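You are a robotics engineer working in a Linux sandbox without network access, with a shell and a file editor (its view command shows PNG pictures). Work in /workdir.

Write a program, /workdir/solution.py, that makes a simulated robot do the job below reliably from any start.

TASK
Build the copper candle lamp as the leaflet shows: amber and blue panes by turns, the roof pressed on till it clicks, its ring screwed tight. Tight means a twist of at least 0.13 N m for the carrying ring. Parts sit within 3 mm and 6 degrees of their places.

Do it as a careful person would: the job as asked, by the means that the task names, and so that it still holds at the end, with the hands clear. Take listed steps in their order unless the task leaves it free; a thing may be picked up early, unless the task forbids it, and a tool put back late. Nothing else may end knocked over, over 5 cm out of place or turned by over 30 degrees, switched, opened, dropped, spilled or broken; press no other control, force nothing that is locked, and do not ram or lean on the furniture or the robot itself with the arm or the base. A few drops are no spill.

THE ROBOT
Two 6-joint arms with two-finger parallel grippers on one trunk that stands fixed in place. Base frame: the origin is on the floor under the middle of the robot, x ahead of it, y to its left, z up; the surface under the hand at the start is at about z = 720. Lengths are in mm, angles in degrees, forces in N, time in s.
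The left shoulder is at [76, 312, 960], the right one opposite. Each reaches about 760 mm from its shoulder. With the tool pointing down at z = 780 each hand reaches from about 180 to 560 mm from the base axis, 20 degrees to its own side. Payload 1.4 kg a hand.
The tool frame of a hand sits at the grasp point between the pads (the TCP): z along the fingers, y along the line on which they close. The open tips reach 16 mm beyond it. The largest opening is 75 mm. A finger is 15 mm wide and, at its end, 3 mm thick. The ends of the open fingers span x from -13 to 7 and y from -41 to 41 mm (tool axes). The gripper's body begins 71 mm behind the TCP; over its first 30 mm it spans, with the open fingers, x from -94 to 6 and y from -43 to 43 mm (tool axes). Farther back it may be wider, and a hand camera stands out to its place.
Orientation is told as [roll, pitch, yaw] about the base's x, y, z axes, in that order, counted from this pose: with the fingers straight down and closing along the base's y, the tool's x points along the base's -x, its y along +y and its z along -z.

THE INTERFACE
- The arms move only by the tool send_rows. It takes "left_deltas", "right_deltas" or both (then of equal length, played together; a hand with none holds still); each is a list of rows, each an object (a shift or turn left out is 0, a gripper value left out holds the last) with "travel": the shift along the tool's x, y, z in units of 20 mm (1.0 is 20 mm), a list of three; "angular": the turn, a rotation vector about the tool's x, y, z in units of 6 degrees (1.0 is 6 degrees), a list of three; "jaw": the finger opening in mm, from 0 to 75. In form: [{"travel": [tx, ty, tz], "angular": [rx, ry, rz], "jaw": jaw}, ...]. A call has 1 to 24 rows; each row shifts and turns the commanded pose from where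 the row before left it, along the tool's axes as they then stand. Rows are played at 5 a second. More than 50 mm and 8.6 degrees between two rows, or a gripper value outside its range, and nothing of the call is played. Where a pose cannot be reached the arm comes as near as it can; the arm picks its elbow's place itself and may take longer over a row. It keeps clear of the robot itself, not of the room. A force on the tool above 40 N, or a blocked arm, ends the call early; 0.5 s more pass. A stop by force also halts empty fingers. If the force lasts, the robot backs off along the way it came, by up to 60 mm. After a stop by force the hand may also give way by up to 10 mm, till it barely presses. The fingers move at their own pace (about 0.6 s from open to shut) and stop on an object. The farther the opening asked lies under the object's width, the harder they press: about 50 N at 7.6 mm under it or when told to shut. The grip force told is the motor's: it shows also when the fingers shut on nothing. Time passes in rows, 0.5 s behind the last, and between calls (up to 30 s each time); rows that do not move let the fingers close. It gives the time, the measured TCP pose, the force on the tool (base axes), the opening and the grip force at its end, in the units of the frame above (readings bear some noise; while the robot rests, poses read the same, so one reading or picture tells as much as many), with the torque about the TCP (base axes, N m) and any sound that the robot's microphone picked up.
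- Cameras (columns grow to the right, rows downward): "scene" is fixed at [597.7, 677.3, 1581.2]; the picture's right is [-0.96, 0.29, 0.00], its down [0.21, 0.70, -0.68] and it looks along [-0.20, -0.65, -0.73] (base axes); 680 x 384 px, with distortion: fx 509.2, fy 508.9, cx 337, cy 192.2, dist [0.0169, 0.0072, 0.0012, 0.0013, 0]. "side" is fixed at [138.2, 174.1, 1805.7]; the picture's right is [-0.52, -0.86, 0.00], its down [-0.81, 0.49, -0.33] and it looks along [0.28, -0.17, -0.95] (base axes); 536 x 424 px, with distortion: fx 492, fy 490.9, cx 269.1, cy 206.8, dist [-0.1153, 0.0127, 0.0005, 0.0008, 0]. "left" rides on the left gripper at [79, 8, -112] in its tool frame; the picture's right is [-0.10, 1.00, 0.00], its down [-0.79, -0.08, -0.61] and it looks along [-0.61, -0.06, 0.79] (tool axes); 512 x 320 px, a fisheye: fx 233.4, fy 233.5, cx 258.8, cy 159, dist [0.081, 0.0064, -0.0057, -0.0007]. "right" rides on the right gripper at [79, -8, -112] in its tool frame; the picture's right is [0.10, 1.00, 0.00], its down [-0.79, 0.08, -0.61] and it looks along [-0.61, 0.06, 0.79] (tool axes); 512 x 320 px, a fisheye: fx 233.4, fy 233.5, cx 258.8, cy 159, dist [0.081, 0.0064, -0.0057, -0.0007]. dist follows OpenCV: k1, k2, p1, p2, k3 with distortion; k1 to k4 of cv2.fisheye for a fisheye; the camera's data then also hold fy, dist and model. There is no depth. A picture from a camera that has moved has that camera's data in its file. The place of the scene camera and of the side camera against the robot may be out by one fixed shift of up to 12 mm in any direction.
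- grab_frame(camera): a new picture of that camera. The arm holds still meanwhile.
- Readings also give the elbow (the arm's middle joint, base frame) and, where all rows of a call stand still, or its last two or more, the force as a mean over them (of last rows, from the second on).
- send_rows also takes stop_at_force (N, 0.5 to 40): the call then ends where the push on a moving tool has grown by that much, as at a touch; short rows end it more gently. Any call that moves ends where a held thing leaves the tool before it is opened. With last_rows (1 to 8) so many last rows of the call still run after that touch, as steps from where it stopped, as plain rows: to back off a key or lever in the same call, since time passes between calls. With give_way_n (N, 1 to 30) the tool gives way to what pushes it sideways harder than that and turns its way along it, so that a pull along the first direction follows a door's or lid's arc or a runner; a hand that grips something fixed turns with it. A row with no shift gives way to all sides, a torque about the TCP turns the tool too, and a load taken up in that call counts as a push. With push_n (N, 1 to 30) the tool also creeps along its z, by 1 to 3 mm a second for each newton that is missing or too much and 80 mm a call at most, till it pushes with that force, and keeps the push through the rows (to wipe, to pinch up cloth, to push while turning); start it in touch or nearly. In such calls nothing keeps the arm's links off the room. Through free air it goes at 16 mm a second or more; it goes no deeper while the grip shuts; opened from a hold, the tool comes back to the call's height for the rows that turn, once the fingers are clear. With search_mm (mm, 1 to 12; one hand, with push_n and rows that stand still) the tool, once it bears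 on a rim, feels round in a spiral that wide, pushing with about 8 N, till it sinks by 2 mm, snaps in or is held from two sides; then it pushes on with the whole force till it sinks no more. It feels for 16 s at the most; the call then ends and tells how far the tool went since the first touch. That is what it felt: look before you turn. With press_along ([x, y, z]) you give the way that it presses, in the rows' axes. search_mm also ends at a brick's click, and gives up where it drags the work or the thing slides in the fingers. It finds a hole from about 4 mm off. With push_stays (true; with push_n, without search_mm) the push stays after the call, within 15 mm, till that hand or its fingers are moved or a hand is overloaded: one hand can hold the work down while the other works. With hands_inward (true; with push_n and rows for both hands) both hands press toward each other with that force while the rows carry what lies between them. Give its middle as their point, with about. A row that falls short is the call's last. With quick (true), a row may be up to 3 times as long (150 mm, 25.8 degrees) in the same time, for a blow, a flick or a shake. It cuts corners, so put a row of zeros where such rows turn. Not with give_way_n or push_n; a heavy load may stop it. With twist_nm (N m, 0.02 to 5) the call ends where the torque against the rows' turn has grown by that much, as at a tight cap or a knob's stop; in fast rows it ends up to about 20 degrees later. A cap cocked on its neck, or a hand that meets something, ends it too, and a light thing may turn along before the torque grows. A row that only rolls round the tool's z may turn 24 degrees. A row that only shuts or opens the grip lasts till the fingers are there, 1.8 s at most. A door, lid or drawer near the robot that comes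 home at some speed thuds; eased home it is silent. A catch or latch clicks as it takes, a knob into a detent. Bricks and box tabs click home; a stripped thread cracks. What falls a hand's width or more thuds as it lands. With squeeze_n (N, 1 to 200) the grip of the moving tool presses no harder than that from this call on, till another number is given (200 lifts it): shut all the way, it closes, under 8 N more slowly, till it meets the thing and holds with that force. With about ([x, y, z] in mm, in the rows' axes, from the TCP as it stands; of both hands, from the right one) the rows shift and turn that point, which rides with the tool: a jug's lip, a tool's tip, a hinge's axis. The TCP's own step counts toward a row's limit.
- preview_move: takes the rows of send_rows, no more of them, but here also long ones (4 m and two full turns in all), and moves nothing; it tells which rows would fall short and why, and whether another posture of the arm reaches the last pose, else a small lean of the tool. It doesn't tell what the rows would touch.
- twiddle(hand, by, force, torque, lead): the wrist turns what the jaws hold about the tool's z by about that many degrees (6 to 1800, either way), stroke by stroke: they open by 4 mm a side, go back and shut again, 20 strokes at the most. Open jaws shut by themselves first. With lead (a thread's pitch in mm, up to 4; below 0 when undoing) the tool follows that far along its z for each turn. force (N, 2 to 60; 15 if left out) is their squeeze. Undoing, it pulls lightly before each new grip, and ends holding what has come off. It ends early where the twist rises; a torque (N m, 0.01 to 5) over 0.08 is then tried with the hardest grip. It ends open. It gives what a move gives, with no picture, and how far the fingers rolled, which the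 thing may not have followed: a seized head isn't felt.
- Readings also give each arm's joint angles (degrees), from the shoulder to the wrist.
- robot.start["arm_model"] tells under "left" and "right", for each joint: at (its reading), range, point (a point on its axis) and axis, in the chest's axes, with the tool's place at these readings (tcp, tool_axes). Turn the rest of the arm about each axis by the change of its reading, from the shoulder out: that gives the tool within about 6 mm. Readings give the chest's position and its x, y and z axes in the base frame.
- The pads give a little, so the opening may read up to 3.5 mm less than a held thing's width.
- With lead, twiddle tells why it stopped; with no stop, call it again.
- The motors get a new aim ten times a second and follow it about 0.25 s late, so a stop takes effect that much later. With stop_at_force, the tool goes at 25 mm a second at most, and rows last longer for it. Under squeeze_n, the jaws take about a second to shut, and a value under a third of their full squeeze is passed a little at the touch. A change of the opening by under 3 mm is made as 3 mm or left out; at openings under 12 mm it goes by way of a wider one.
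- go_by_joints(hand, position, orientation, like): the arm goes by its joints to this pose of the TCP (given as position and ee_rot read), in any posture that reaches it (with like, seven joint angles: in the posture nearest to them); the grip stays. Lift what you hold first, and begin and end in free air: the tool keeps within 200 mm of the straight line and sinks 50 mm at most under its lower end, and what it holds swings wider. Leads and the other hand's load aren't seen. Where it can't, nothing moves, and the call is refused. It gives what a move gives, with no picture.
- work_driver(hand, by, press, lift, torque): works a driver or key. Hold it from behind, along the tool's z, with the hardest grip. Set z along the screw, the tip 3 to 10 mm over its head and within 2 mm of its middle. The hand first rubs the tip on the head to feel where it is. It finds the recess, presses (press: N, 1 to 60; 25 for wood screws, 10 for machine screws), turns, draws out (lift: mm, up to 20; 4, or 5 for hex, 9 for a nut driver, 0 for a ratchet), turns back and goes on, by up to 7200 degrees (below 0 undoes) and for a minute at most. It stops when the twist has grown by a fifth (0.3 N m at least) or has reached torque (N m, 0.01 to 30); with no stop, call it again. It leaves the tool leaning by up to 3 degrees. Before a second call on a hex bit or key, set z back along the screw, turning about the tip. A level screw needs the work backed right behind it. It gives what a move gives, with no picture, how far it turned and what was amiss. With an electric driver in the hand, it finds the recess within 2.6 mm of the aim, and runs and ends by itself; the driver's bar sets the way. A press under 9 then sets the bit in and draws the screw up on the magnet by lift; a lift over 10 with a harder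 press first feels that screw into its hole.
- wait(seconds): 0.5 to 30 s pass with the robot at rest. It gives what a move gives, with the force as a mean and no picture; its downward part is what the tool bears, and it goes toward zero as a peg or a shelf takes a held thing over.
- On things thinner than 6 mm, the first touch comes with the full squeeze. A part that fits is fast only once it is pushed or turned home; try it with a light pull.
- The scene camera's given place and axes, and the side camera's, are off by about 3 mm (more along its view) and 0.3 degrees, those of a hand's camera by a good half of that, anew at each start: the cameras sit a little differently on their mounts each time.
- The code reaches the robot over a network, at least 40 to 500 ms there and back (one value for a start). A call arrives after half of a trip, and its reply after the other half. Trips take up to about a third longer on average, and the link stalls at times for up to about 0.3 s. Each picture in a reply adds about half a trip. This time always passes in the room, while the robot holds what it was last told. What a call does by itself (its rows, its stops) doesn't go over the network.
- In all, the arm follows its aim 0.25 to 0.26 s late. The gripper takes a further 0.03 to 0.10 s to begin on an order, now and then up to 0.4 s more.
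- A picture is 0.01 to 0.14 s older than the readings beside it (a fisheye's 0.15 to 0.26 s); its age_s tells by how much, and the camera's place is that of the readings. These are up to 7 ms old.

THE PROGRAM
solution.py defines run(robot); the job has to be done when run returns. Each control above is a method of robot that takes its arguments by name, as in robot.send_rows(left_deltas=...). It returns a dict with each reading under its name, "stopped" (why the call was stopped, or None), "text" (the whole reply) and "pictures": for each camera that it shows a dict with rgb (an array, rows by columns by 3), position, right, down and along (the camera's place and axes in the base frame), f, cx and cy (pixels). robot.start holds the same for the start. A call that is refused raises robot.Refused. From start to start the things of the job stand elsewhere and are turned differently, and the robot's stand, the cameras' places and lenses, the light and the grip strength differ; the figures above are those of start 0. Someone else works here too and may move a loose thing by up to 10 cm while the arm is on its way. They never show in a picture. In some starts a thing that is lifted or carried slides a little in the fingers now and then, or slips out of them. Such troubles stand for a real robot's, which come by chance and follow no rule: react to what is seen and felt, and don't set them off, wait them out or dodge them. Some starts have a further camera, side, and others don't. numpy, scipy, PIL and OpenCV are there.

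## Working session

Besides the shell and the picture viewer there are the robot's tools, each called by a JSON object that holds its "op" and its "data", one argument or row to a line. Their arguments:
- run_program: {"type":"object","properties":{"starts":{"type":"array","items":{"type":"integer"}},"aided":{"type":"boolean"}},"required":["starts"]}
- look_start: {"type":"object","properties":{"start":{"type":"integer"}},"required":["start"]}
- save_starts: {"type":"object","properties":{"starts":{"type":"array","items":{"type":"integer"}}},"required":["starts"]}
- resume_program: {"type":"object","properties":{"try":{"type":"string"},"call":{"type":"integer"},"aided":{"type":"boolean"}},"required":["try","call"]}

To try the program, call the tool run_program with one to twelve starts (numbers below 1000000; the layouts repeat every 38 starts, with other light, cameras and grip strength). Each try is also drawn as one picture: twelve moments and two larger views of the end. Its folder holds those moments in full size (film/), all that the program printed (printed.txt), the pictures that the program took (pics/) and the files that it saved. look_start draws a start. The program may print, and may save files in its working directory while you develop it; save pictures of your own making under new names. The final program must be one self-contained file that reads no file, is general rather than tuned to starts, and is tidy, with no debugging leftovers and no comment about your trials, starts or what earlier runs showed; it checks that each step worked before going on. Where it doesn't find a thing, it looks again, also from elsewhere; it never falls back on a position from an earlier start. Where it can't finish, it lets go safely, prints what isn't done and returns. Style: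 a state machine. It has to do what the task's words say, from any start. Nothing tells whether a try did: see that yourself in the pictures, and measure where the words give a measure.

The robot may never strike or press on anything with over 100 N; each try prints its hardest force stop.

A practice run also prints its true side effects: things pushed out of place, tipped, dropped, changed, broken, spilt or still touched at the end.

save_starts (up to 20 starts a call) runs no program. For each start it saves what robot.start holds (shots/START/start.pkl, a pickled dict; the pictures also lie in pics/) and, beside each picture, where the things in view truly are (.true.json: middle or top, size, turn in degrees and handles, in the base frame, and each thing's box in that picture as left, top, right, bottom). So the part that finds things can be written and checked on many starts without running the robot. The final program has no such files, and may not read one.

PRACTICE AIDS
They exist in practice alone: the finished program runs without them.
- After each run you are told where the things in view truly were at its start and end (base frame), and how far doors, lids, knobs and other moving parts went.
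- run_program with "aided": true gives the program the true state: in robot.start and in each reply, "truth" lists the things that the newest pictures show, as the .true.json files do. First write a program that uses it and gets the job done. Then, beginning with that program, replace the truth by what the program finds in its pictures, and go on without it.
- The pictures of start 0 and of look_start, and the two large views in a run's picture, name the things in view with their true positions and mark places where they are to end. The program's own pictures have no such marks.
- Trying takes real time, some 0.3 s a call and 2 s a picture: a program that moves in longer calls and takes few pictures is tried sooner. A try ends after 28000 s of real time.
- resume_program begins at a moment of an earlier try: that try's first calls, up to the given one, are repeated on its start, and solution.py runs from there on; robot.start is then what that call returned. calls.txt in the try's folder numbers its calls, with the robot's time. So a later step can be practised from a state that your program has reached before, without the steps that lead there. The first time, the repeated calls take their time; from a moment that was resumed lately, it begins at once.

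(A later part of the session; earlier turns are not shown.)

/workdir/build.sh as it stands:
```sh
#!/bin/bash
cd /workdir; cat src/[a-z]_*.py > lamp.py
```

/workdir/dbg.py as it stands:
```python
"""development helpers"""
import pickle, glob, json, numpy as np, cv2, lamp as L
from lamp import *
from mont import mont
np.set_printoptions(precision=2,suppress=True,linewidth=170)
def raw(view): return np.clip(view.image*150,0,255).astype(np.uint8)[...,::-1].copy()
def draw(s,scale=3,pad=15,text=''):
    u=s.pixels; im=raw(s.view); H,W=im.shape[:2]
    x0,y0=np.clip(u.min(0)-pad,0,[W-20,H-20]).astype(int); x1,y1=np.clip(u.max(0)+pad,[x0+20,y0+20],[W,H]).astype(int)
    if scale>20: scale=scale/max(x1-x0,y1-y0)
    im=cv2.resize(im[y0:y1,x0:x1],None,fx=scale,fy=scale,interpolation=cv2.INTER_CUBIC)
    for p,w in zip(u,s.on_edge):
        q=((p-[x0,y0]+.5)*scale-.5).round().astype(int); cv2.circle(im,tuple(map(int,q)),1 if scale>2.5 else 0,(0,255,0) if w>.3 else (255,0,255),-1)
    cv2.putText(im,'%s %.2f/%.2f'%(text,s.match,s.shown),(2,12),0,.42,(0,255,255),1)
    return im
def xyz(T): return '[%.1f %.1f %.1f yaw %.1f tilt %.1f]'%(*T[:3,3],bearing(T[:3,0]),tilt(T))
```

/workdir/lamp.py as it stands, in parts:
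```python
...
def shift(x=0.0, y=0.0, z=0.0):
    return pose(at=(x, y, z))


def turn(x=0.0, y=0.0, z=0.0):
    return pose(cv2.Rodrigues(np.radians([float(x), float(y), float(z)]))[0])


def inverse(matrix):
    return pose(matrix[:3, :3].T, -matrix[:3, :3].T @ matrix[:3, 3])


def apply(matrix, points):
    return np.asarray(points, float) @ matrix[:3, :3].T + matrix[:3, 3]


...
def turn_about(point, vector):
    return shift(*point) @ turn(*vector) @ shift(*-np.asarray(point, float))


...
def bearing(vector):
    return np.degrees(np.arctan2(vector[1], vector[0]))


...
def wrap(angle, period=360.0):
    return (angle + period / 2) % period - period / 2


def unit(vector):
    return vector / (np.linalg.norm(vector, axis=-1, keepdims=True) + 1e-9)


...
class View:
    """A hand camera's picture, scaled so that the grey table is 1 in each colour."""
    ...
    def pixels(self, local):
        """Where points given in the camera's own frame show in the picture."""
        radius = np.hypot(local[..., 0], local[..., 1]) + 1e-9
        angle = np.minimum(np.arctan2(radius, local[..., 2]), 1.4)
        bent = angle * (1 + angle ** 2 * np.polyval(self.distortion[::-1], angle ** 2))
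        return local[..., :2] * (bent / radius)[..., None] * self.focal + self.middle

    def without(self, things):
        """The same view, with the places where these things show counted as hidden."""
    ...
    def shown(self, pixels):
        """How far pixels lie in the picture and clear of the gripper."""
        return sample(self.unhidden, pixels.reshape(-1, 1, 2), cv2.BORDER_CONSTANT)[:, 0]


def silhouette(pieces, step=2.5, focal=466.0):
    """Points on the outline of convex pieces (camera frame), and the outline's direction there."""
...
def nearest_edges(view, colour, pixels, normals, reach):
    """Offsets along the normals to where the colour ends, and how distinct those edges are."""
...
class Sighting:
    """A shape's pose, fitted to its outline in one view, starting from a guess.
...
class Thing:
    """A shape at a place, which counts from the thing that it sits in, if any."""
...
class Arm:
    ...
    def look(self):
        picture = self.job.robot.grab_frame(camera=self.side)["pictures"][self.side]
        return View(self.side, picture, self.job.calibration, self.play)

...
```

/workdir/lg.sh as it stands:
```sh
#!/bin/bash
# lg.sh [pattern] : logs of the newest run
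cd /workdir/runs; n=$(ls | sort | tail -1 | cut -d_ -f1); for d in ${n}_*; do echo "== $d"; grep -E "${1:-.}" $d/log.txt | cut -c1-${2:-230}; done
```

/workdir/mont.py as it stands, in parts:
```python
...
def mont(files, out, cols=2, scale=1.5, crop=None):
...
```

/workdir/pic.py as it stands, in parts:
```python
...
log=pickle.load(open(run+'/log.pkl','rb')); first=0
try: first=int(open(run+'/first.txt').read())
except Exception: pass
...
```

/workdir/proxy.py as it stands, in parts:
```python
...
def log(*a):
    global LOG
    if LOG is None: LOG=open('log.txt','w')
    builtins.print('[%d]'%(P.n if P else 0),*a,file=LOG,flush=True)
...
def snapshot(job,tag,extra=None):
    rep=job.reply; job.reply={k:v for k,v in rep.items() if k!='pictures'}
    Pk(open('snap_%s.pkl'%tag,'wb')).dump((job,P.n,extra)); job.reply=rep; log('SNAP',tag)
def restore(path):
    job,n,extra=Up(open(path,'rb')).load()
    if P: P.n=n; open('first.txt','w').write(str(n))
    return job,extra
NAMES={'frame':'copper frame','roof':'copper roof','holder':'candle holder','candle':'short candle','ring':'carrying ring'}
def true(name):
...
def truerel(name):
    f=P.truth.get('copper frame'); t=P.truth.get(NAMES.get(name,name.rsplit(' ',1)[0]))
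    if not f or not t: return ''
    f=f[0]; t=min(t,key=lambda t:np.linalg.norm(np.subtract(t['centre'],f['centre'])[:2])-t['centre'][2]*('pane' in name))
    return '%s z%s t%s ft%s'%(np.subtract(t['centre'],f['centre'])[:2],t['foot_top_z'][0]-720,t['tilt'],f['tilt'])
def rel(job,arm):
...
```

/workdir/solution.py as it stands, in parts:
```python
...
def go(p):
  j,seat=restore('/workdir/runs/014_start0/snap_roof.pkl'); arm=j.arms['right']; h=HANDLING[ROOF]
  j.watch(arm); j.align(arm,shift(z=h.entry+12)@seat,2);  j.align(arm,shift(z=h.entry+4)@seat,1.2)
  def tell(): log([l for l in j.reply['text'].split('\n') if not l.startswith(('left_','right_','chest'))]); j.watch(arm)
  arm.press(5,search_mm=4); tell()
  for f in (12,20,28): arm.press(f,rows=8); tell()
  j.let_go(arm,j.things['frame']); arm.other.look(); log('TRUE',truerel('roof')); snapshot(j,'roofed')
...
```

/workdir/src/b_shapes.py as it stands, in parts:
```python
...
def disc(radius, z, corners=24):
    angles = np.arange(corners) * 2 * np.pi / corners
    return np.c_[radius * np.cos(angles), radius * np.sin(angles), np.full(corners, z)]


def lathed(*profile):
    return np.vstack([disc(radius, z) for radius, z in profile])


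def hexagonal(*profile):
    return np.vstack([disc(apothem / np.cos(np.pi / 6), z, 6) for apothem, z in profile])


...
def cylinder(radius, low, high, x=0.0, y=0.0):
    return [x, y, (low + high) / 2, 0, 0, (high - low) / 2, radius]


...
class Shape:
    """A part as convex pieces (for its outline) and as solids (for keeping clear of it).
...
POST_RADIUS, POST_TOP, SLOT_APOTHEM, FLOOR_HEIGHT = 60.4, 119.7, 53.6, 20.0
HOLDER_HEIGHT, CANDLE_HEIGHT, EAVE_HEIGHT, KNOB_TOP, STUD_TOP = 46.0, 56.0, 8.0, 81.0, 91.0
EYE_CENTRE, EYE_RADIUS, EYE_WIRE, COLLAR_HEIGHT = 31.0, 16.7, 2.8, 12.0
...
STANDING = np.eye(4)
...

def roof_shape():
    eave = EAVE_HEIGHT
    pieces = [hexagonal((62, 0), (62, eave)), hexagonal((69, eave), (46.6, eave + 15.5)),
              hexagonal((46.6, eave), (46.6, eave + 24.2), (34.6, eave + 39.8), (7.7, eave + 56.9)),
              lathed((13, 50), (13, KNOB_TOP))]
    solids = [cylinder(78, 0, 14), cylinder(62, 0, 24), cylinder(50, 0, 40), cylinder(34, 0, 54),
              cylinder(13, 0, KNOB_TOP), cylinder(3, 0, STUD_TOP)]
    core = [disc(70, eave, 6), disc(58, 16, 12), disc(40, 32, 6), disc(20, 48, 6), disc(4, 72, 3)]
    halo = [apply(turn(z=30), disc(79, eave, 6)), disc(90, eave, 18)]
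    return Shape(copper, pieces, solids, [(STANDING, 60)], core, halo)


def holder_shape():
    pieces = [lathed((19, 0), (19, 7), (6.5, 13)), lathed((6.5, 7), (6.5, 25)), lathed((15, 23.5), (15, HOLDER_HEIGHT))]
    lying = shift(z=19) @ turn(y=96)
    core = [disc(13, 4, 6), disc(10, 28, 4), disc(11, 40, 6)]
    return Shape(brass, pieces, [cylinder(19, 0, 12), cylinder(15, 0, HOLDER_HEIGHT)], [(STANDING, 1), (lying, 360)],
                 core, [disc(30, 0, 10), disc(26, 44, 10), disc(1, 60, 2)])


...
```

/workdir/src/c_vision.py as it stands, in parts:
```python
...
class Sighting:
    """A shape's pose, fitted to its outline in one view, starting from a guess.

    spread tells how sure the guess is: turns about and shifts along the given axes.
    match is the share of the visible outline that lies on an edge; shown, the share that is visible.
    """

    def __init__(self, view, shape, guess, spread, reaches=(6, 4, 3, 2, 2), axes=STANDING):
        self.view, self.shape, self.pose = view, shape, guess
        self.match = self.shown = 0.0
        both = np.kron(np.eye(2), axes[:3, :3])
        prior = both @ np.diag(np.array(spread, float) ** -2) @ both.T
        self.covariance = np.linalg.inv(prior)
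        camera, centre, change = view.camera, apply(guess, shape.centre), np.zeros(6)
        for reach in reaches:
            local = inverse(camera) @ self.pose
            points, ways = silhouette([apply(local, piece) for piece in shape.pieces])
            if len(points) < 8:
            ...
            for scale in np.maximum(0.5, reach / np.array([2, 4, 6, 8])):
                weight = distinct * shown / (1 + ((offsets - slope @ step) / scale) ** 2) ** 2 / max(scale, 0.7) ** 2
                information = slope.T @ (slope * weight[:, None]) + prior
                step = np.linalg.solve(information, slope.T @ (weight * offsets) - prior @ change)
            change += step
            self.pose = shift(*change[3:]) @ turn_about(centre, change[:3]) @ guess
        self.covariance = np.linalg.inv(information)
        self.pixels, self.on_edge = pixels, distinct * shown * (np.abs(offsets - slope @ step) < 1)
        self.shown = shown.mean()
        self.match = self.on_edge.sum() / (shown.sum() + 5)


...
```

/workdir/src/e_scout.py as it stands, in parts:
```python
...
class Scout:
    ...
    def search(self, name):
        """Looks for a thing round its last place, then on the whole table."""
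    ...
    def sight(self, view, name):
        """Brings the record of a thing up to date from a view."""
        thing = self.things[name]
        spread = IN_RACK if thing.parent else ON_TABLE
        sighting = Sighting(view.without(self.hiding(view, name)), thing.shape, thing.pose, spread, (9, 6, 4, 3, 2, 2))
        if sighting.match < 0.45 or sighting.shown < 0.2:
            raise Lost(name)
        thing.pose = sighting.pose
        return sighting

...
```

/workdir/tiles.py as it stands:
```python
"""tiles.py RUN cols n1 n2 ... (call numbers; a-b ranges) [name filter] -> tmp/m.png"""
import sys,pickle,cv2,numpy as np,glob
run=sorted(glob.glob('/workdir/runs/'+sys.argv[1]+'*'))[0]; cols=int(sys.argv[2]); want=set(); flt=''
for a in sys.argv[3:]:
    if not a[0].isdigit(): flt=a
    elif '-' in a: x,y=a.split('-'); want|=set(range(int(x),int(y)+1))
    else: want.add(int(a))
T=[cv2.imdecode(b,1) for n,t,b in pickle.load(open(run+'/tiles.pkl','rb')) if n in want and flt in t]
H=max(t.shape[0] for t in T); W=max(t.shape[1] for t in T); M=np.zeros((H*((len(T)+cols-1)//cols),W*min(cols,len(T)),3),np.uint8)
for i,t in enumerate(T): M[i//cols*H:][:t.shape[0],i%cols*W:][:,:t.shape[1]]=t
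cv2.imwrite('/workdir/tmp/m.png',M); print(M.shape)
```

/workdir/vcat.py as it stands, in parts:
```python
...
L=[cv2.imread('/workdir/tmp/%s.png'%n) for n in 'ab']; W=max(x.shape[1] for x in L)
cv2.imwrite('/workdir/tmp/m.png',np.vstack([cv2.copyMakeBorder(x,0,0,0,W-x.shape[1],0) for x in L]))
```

```bash
cd /workdir; ./lg.sh . 260 | grep -v 'see frame' | sed 's/array//; s/  */ /g'; python3 tiles.py 015_start0 4 308 312 318 330
```

```text
== 015_start0
[308] see held roof 0.71/0.68 ('grip', ([23.3, 6.4, 35.5]), 'tilt 1.6') 
[308] rel [-7.6 -1.1 136.1 yaw 0.9 tilt 1.6] F [0.5, 0.3, -1.1] lag [-0.8 -4.3 -2.8] true [-3. -7.] z133.0 t1 ft0
[310] see held roof 0.72/0.68 ('grip', ([22.4, 7.3, 35.7]), 'tilt 0.5') 
[310] rel [-0.1 0.5 134.5 yaw 0.7 tilt 0.4] F [0.1, 0.1, -0.9] lag [-0.6 -3.9 -2. ] true [ 1. -4.] z132.0 t1 ft0
[312] see held roof 0.65/0.63 ('grip', ([21.9, 6.5, 35.2]), 'tilt 0.6') 
[312] rel [-2.4 -2.5 123.2 yaw -1.9 tilt 0.8] F [0.1, -1.8, 1.4] lag [ 0.3 -1.8 0.6] true [ 2. -6.] z119.0 t1 ft0
[314] see held roof 0.67/0.63 ('grip', ([21.8, 7.4, 35.8]), 'tilt 1.0') 
[314] rel [-0.1 -1.1 122.5 yaw -0.5 tilt 0.5] F [-0.1, -0.6, -0.1] lag [ 1.3 -2.7 0. ] true [ 3. -5.] z119.0 t1 ft0
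[315] STOP stopped in row 2 (right hand): it sank and bears again, or is held from two sides; the commanded pose is now the measured one
[315] ['clock: 468.4', "right joints allow a turn about the tool's z of: [110.0, -120.0]", 'the right tool went since the first touch: [-3.4, 4.3, -8.9]', 'stopped in row 2 (right hand): it sank and bears again, or is held from two sides; the commanded pose is
[316] see held roof 0.57/0.65 ('grip', ([23.6, 6.1, 34.6]), 'tilt 2.0') 
[316] Traceback (most recent call last):
 File "/workdir/proxy.py", line 54, in w
 r=g(*a,**k); f(r,*a,**k); return r
 File "/workdir/lamp.py", line 1313, in watch
 self.scout.sight(view, "frame")
 ~~~~~~~~~~~~~~~~^^^^^^^^^^^^^^^
 File "/workdir/proxy.py", line 65, in w
 try: s=g(sc,view,what,*a,**k); return s
 ~^^^^^^^^^^^^^^^^^^^^^
 File "/workdir/lamp.py", line 1067, in sight
 raise Lost(name)
lamp.Lost: the frame is not where it was
(236, 1320, 3)
```

```bash
cd /workdir; cat > t21.py <<'E'
from proxy import *
import proxy
j,seat=restore('/workdir/runs/014_start0/snap_roof.pkl')
log_=pickle.load(open('runs/015_start0/log.pkl','rb'))
ims=[]
for n in (310,316):
    o=log_[n-307][2]; v=View('left',o['pictures']['left'],j.calibration,j.arms['left'].play)
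    F=j.things['frame'].pose
    tr={t['name']:t for t in o['truth']}; d=np.subtract(tr['copper roof']['centre'],tr['copper frame']['centre']); print(d, tr['copper roof']['size'],tr['copper roof']['foot_top_z'])
    R=shift(*d[:2],d[2]+60-45.5)@F
    s=Sighting(v,ROOF,R,(1.5,1.5,1.5,4,4,4)); f=Sighting(v.without([Thing(ROOF,s.pose)]),FRAME,F,ON_TABLE)
    print(xyz(s.pose),xyz(f.pose),s.match,f.match,(s.pose-f.pose)[:3,3], np.sqrt(np.diag(s.covariance)),np.sqrt(np.diag(f.covariance)))
    ims+=[draw(s,600),draw(f,600)]
mont(ims,'tmp/m.png',2,1)
E
python3 t21.py
```

```text
[  1.  -4. 119.] [159.0, 138.0, 91.0] [852.0, 946.0]
[374.5 53.0 853.2 yaw 53.5 tilt 0.7] [374.4 53.3 719.0 yaw 53.0 tilt 0.3] 0.69216603 0.6205863 [  0.13  -0.29 134.24] [0.48 0.27 0.96 0.39 0.74 0.3 ] [0.31 0.19 0.16 0.17 0.35 0.37]
[ 1.  1. 98.] [159.0, 138.0, 91.0] [832.0, 924.0]
[373.6 57.3 833.1 yaw 53.1 tilt 0.6] [374.6 53.7 719.0 yaw 53.0 tilt 0.2] 0.6806827 0.5918489 [ -0.97   3.61 114.16] [0.41 0.3  0.63 0.34 0.59 0.24] [0.36 0.24 0.35 0.22 0.37 1.02]
```

View /workdir/tmp/m.png

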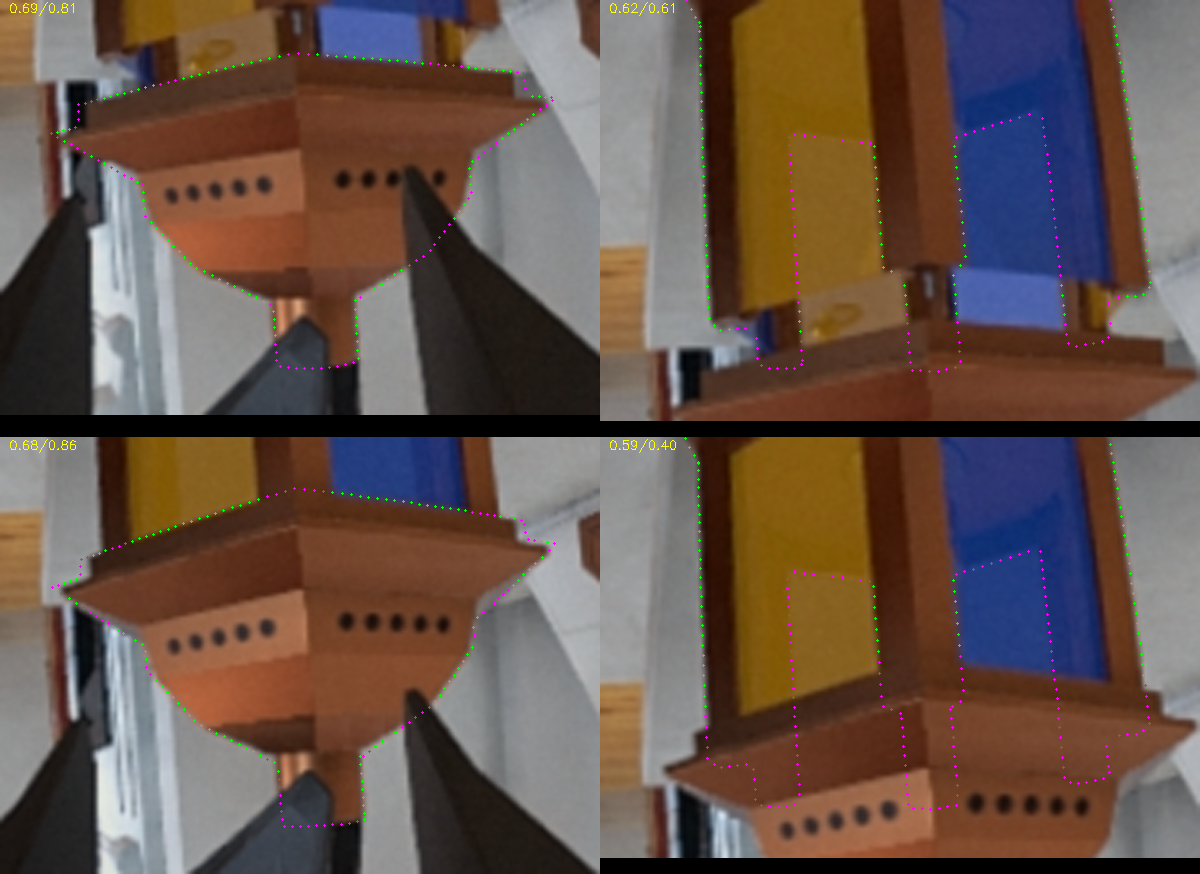

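```bash
cd /workdir; cat > fitshape.py <<'E'
from proxy import *
from scipy.optimize import least_squares
def rays(view,px):
    d=(px-view.middle)/view.focal; b=np.linalg.norm(d,axis=1); a=b.copy()
    for _ in range(8): a=b/(1+a**2*np.polyval(view.distortion[::-1],a**2))
    return np.c_[d/b[:,None]*np.sin(a)[:,None],np.cos(a)]
def edges(view,shape,T,reach=3):
    pts,ways=silhouette([apply(inverse(view.camera)@T,p) for p in shape.pieces],1.5); px=view.pixels(pts)
    n=unit(view.pixels(pts+ways*.01)-px)[:,::-1]*[1,-1]; off,w=nearest_edges(view,shape.edge_colour,px,n,reach)
    ok=w*view.shown(px+3*n)*view.shown(px-n)>.7
    return rays(view,(px+off[:,None]*n)[ok])
def outside(pieces,local,R):
    ax=unit(R.mean(0)); r=unit(np.cross([0,1,0],ax)); F=np.array([r,np.cross(ax,r),ax]).T
    fl=lambda p:(lambda l:233*l[:,:2]/l[:,2:])(p@F); e=fl(R); D=[]
    for p in pieces:
        f=fl(apply(local,p)); h=f[cv2.convexHull(f.astype(np.float32),returnPoints=False)[:,0]]; n=unit(np.roll(h,-1,0)-h)[:,::-1]*[1,-1]
        D.append(((e[:,None]-h)*n).sum(2).max(1))
    return np.min(D,0)
def fit(make,p0,sd,obs,colour,rounds=3):
    """obs: list of (view,group,T,view spread6); groups share a table pose (x,y,yaw) if group is not None"""
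    p=np.array(p0,float); G=sorted({o[1] for o in obs if o[1] is not None}); x=np.r_[p,np.zeros(3*len(G)+6*len(obs))]; n=len(p)
    def poses(x):
        out=[]
        for i,(v,g,T,s) in enumerate(obs):
            if g is not None: a=x[n+3*G.index(g):][:3]; T=shift(a[0],a[1])@T@turn(z=a[2])
            d=x[n+3*len(G)+6*i:][:6]*s; out.append(shift(*d[3:])@turn_about(T[:3,3],d[:3])@T)
        return out
    for k in range(rounds):
        sh=Shape(colour,make(x[:n]),[]); E=[edges(o[0],sh,T,4 if k==0 else 2.5) for o,T in zip(obs,poses(x))]
        cams=[inverse(o[0].camera) for o in obs]
        def res(x):
            pcs=make(x[:n]); r=[outside(pcs,c@T,R)/.4 if len(R)>5 else np.zeros(len(R)) for c,T,R in zip(cams,poses(x),E)]
            r=np.concatenate(r); r=np.sign(r)*np.sqrt(np.log1p(r**2))
            return np.r_[r,(x[:n]-p0)/sd,x[n+3*len(G):]]
        s=least_squares(res,x,max_nfev=12,diff_step=None); x=s.x
        print(k,'cost %.0f of %d'%(s.cost,len(s.fun)),x[:n].round(1))
    print('sd',np.sqrt(np.diag(np.linalg.inv(s.jac.T@s.jac)))[:n].round(2))
    return x[:n],poses(x)
def load(run):
    log=pickle.load(open(run+'/log.pkl','rb')); first=int(open(run+'/first.txt').read()) if os.path.exists(run+'/first.txt') else 0
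    return {i+first:(k['camera'],o) for i,(n,k,o) in enumerate(log) if n=='grab_frame'}
E
cat > t22.py <<'E'
from fitshape import *
obs=[]
j,seat=restore('runs/014_start0/snap_roof.pkl'); F=j.things['frame'].pose
for run,ns in (('runs/015_start0',(308,310,312,314,316)),):
  D=load(run)
  for n in ns:
    o=D[n][1]; v=View('left',o['pictures']['left'],j.calibration,j.arms['left'].play)
    tr={t['name']:t for t in o['truth']}; d=np.subtract(tr['copper roof']['centre'],tr['copper frame']['centre'])
    if n==308: Ff=Sighting(v,FRAME,F,ON_TABLE).pose
    R=shift(*d[:2],d[2]+60-45.5)@Ff@turn(z=wrap(tr['copper roof']['yaw']-tr['copper frame']['yaw'],60))
    obs.append((v,None,R,np.array([1,1,1,.8,.8,.8])))
for run in ('runs/011_start0','runs/011_start22'):
    j,_=restore(run+'/snap_survey.pkl'); T=j.things['roof'].pose; T=shift(z=720-T[2,3])@shift(*T[:3,3])@turn(z=bearing(T[:3,0])); c=[]
    for n,(side,o) in load(run).items():
        if n>44: break
        v=View(side,o['pictures'][side],j.calibration); s=Sighting(v,ROOF,T,ON_TABLE)
        if s.shown>.75 and s.match>.6: c.append((gap(v.camera,T)[0],n,v))
    for _,n,v in sorted(c)[:5]: obs.append((v,run,T,np.array([.2,.2,.2,1,1,1])))
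print(len(obs))
def make(p):
    sk,ez,et,ab,z1,z2,am,zm,at,zt,kr,kt=p
    return [hexagonal((sk,0),(sk,ez)),hexagonal((69,ez),(69,ez+et),(ab,z1)),hexagonal((ab,ez),(ab,z2),(am,zm),(at,zt)),lathed((kr,50),(kr,kt))]
p,P_=fit(make,[62,8,.3,46.6,23.5,32.2,34.6,47.8,7.7,64.9,13,81],np.array([3,2,1,3,3,3,3,3,3,3,1,1.5]),obs,copper)
sh=Shape(copper,make(p),[]); ims=[draw(Sighting(o[0],sh,T,(.01,)*6,(2,)),400) for o,T in zip(obs,P_)]
for o,T in list(zip(obs,P_))[:5]: print((T-o[2])[:3,3], (Sighting(o[0],sh,T,(1.5,1.5,1.5,4,4,4)).pose-o[2])[:3,3])
mont([ims[i] for i in (1,4,5,10)],'tmp/m.png',2,1)
E
time python3 t22.py
```

```text
15
0 cost 701 of 2623 [60.6  9.6  1.3 47.1 22.5 34.  34.2 51.1  7.8 65.1 13.8 82.7]
1 cost 623 of 2607 [60.6  9.6  1.3 47.1 22.5 33.9 34.1 51.2  7.8 65.1 14.  82.5]
2 cost 604 of 2601 [60.6  9.5  1.2 46.6 22.8 34.6 34.  51.1  7.8 65.1 14.  82.5]
sd [0.09 0.07 0.12 0.09 0.16 0.17 0.2  0.19 2.65 1.41 0.05 0.15]
[-0.31 -0.15 -0.7 ] [-0.27 -0.41 -0.65]
[ 0.26  0.49 -1.05] [ 0.16  0.54 -1.08]
[-0.13  0.64 -1.32] [ 0.04  0.43 -1.25]
[-0.35  0.58 -0.49] [-0.73  1.14 -0.61]
[-0.65  0.08 -0.76] [-0.63  0.05 -0.72]
real	0m27.602s
user	0m31.772s
sys	0m0.192s
```

View /workdir/tmp/m.png

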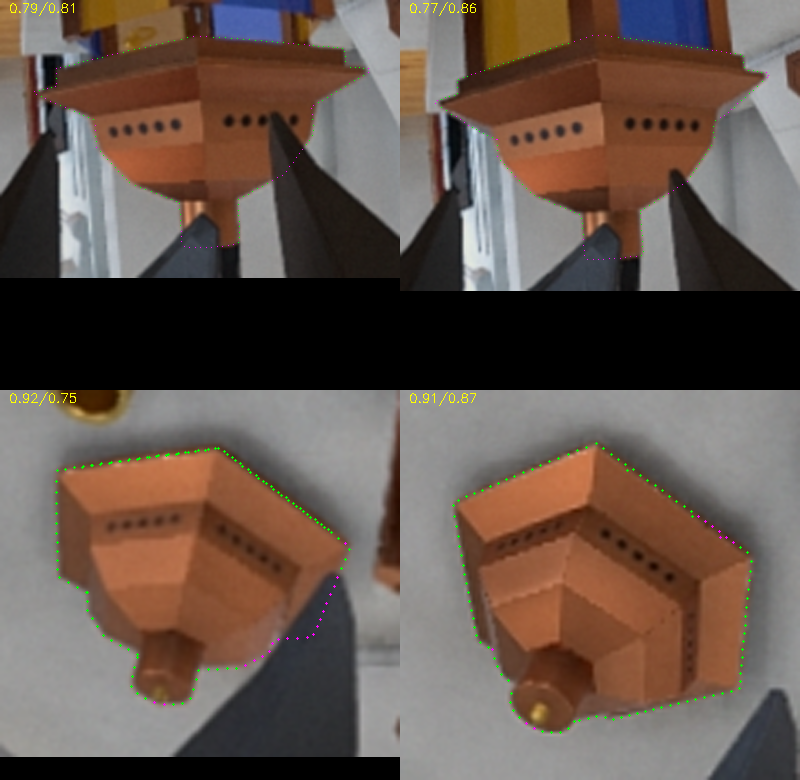

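```bash
cd /workdir; grep -E 'jaws right' runs/014_start0/log.txt | tail -1
python3 - <<'E'
p='/workdir/src/b_shapes.py'; s=open(p).read()
a=s.index("def roof_shape"); b=s.index("def holder_shape")
s=s[:a]+'''def roof_shape():
    pieces = [hexagonal((60.6, 0), (60.6, 10)), hexagonal((69, 9.5), (69, 10.7), (46.7, 22.7)),
              hexagonal((46.7, 10), (46.7, 34.5), (34, 51.1), (7.8, 65.1)), lathed((13.8, 50), (13.8, KNOB_TOP))]
    solids = [cylinder(78, 0, 14), cylinder(62, 0, 24), cylinder(51, 0, 42), cylinder(35, 0, 56),
              cylinder(14, 0, KNOB_TOP), cylinder(3, 0, STUD_TOP)]
    core = [disc(70, 10, 6), disc(58, 16, 12), disc(40, 32, 6), disc(20, 48, 6), disc(4, 72, 3)]
    halo = [apply(turn(z=30), disc(79, 10, 6)), disc(90, 10, 18)]
    return Shape(copper, pieces, solids, [(STANDING, 60)], core, halo)


'''+s[b:]
s=s.replace("HOLDER_HEIGHT, CANDLE_HEIGHT, EAVE_HEIGHT, KNOB_TOP, STUD_TOP = 46.0, 56.0, 8.0, 81.0, 91.0","HOLDER_HEIGHT, CANDLE_HEIGHT, KNOB_TOP, STUD_TOP = 46.0, 56.0, 82.6, 91.0")
open(p,'w').write(s)
p='/workdir/src/e_scout.py'; s=open(p).read()
s=s.replace("if sighting.match < 0.45 or sighting.shown < 0.2:","if sighting.match < 0.45 or sighting.support < 14:")
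open(p,'w').write(s)
p='/workdir/src/c_vision.py'; s=open(p).read()
s=s.replace("self.match = self.shown = 0.0","self.match = self.shown = self.support = 0.0")
s=s.replace('''        self.shown = shown.mean()
        self.match = self.on_edge.sum() / (shown.sum() + 5)''','''        self.shown, self.support = shown.mean(), self.on_edge.sum()
        self.match = self.support / (shown.sum() + 5)''')
s=s.replace("    match is the share of the visible outline that lies on an edge; shown, the share that is visible.","    support counts the outline's points that lie on an edge, match is their share of the visible ones,\n    and shown is the share of the outline that is visible.")
open(p,'w').write(s)
E
./build.sh
```

```text
[302]   jaws right 0 -> 27.0 N 50.5
```

{"op": "resume_program", "data": {
  "try": "014_start0",
  "call": 307,
  "aided": true
}}

```text
start 0: the program ran to its end; ended at 470 s after 17 calls; force stops 0; side effects: tl roof is still touched; picture: runs/016_start0/film.png
truly, at the start (base frame, mm): copper frame middle [460.0, -56.0, 780.0], turned -146.0 degrees; candle holder middle [440.0, -229.0, 743.0], turned 93.0 degrees; short candle middle [370.0, 97.0, 750.0], turned 65.0 degrees; amber pane middle [509.0, 236.0, 777.0], turned -113.0 degrees; blue pane middle [474.0, 157.0, 777.0], turned -113.0 degrees; amber pane middle [520.0, 137.0, 777.0], turned -113.0 degrees; blue pane middle [554.0, 216.0, 777.0], turned -113.0 degrees; amber pane middle [600.0, 196.0, 777.0], turned -113.0 degrees; blue pane middle [566.0, 117.0, 777.0], turned -113.0 degrees; copper roof middle [572.0, -253.0, 765.0], turned -90.0 degrees; carrying ring middle [460.0, -386.0, 728.0], turned 161.0 degrees; button peg middle [440.0,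 440.0, 748.0], turned 180.0 degrees; button peg middle [490.0, 440.0, 748.0], turned 180.0 degrees; cedar rail middle [545.0, 440.0, 801.0], turned -90.0 degrees; drilled stile middle [390.0, 700.0, 738.0], turned -90.0 degrees; rail rack middle [525.0, 440.0, 733.0], turned -90.0 degrees
truly, at the end (base frame, mm): copper frame middle [396.0, 62.0, 780.0], turned -130.0 degrees; candle holder middle [396.0, 61.0, 756.0], turned 99.0 degrees; amber pane middle [446.0, 81.0, 789.0], turned -70.0 degrees; blue pane middle [346.0, 43.0, 789.0], turned -70.0 degrees; amber pane middle [387.0, 8.0, 789.0], turned 170.0 degrees; blue pane middle [405.0, 115.0, 789.0], turned 170.0 degrees; amber pane middle [354.0, 96.0, 789.0], turned -130.0 degrees; blue pane middle [438.0, 27.0, 789.0], turned -130.0 degrees; copper roof middle [396.0, 62.0, 877.0], turned -70.0 degrees; carrying ring middle [460.0, -386.0, 728.0], turned 161.0 degrees; pane rack middle [537.0, 176.0, 732.0], turned -113.0 degrees; button peg middle [440.0, 440.0, 748.0], turned 180.0 degrees; button peg middle [490.0, 440.0, 748.0], turned 180.0 degrees; cedar rail middle [545.0, 440.0, 801.0], turned -90.0 degrees; candle lamp leaflet middle [764.0, -36.0, 853.0], turned -89.0 degrees; rail rack middle [525.0, 440.0, 733.0], turned -90.0 degrees
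Traceback (most recent call last):
  File "/workdir/lamp.py", line 1066, in sight
    raise Lost(name)
lamp.Lost: the frame is not where it was
```

```bash
cd /workdir; ./lg.sh . 330 | grep -v 'see ' | sed 's/array//; s/  */ /g'
```

```text
== 016_start0
[308] rel [-8.2 -1.7 134.1 yaw -0.3 tilt 0.7] F [0.5, 0.3, -1.1] lag [-0.8 -4.3 -2.8] true [-3. -7.] z133.0 t1 ft0
[310] rel [-2.0 -1.1 132.2 yaw -0.1 tilt 0.1] F [-1.8, -3.3, -3.1] lag [-1. -3.9 -3.4] true [ 0. -3.] z131.0 t1 ft0
[312] rel [-0.5 -0.1 132.4 yaw 0.2 tilt 0.1] F [-1.1, -2.5, -1.8] lag [-1.1 -4.2 -3. ] true [ 0. -1.] z131.0 t1 ft0
[314] rel [2.1 1.3 127.7 yaw 0.5 tilt 0.5] F [-0.3, 0.5, -1.6] lag [-0.5 -3. -1.8] true [2. 1.] z127.0 t1 ft0
[316] rel [0.3 0.5 125.1 yaw -0.2 tilt 0.2] F [0.0, -0.5, -1.2] lag [-0.9 -2. -1.6] true [1. 0.] z124.0 t1 ft0
[317] STOP stopped in row 2 (right hand): it sank and bears again, or is held from two sides; the commanded pose is now the measured one
[317] ['clock: 462.3', "right joints allow a turn about the tool's z of: [110.0, -120.0]", 'the right tool went since the first touch: [0.7, 1.1, -6.9]', 'stopped in row 2 (right hand): it sank and bears again, or is held from two sides; the commanded pose is now the measured one']
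[318] rel [1.0 1.6 112.8 yaw -0.5 tilt 1.2] F [0.8, 0.3, 3.1] lag [0. 0. 0.] true [0. 2.] z111.0 t1 ft0
[319] ['clock: 464.9', "right joints allow a turn about the tool's z of: [110.0, -120.0]"]
[320] rel [0.8 1.6 111.8 yaw -1.1 tilt 0.8] F [-2.5, -3.2, 10.9] lag [0. 0. 0.] true [0. 1.] z110.0 t1 ft0
[321] SOUND ['heard: snap']
[321] ['clock: 467.5', "right joints allow a turn about the tool's z of: [110.0, -120.0]", 'heard: snap']
[322] rel [1.5 3.4 110.8 yaw 1.6 tilt 0.9] F [-7.5, -8.0, 17.4] lag [0. 0. 0.] true [0. 0.] z111.0 t0 ft0
[323] ['clock: 470.1', "right joints allow a turn about the tool's z of: [110.0, -120.0]"]
[324] Traceback (most recent call last):
 File "/workdir/proxy.py", line 54, in w
 r=g(*a,**k); f(r,*a,**k); return r
 File "/workdir/lamp.py", line 1312, in watch
 self.scout.sight(view, "frame")
 ~~~~~~~~~~~~~~~~^^^^^^^^^^^^^^^
 File "/workdir/proxy.py", line 65, in w
 try: s=g(sc,view,what,*a,**k); return s
 ~^^^^^^^^^^^^^^^^^^^^^
 File "/workdir/lamp.py", line 1066, in sight
 raise Lost(name)
lamp.Lost: the frame is not where it was
```

```bash
cd /workdir && git status --short | head && wc -l src/*.py && cat build.sh && cat solution.py
```

```text
  232 src/a_geometry.py
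  185 src/b_shapes.py
  200 src/c_vision.py
  264 src/d_motion.py
  200 src/e_scout.py
  300 src/f_job.py
 1381 total
#!/bin/bash
cd /workdir; cat src/[a-z]_*.py > lamp.py
import sys; sys.path.insert(0,'/workdir')
from proxy import *
def go(p):
  j,seat=restore('/workdir/runs/014_start0/snap_roof.pkl'); arm=j.arms['right']; h=HANDLING[ROOF]
  j.watch(arm); j.align(arm,shift(z=h.entry+12)@seat,2);  j.align(arm,shift(z=h.entry+4)@seat,1.2)
  def tell(): log([l for l in j.reply['text'].split('\n') if not l.startswith(('left_','right_','chest'))]); j.watch(arm)
  arm.press(5,search_mm=4); tell()
  for f in (12,20,28): arm.press(f,rows=8); tell()
  j.let_go(arm,j.things['frame']); arm.other.look(); log('TRUE',truerel('roof')); snapshot(j,'roofed')
def run(robot): guarded(robot,go)bash: git: command not found
```

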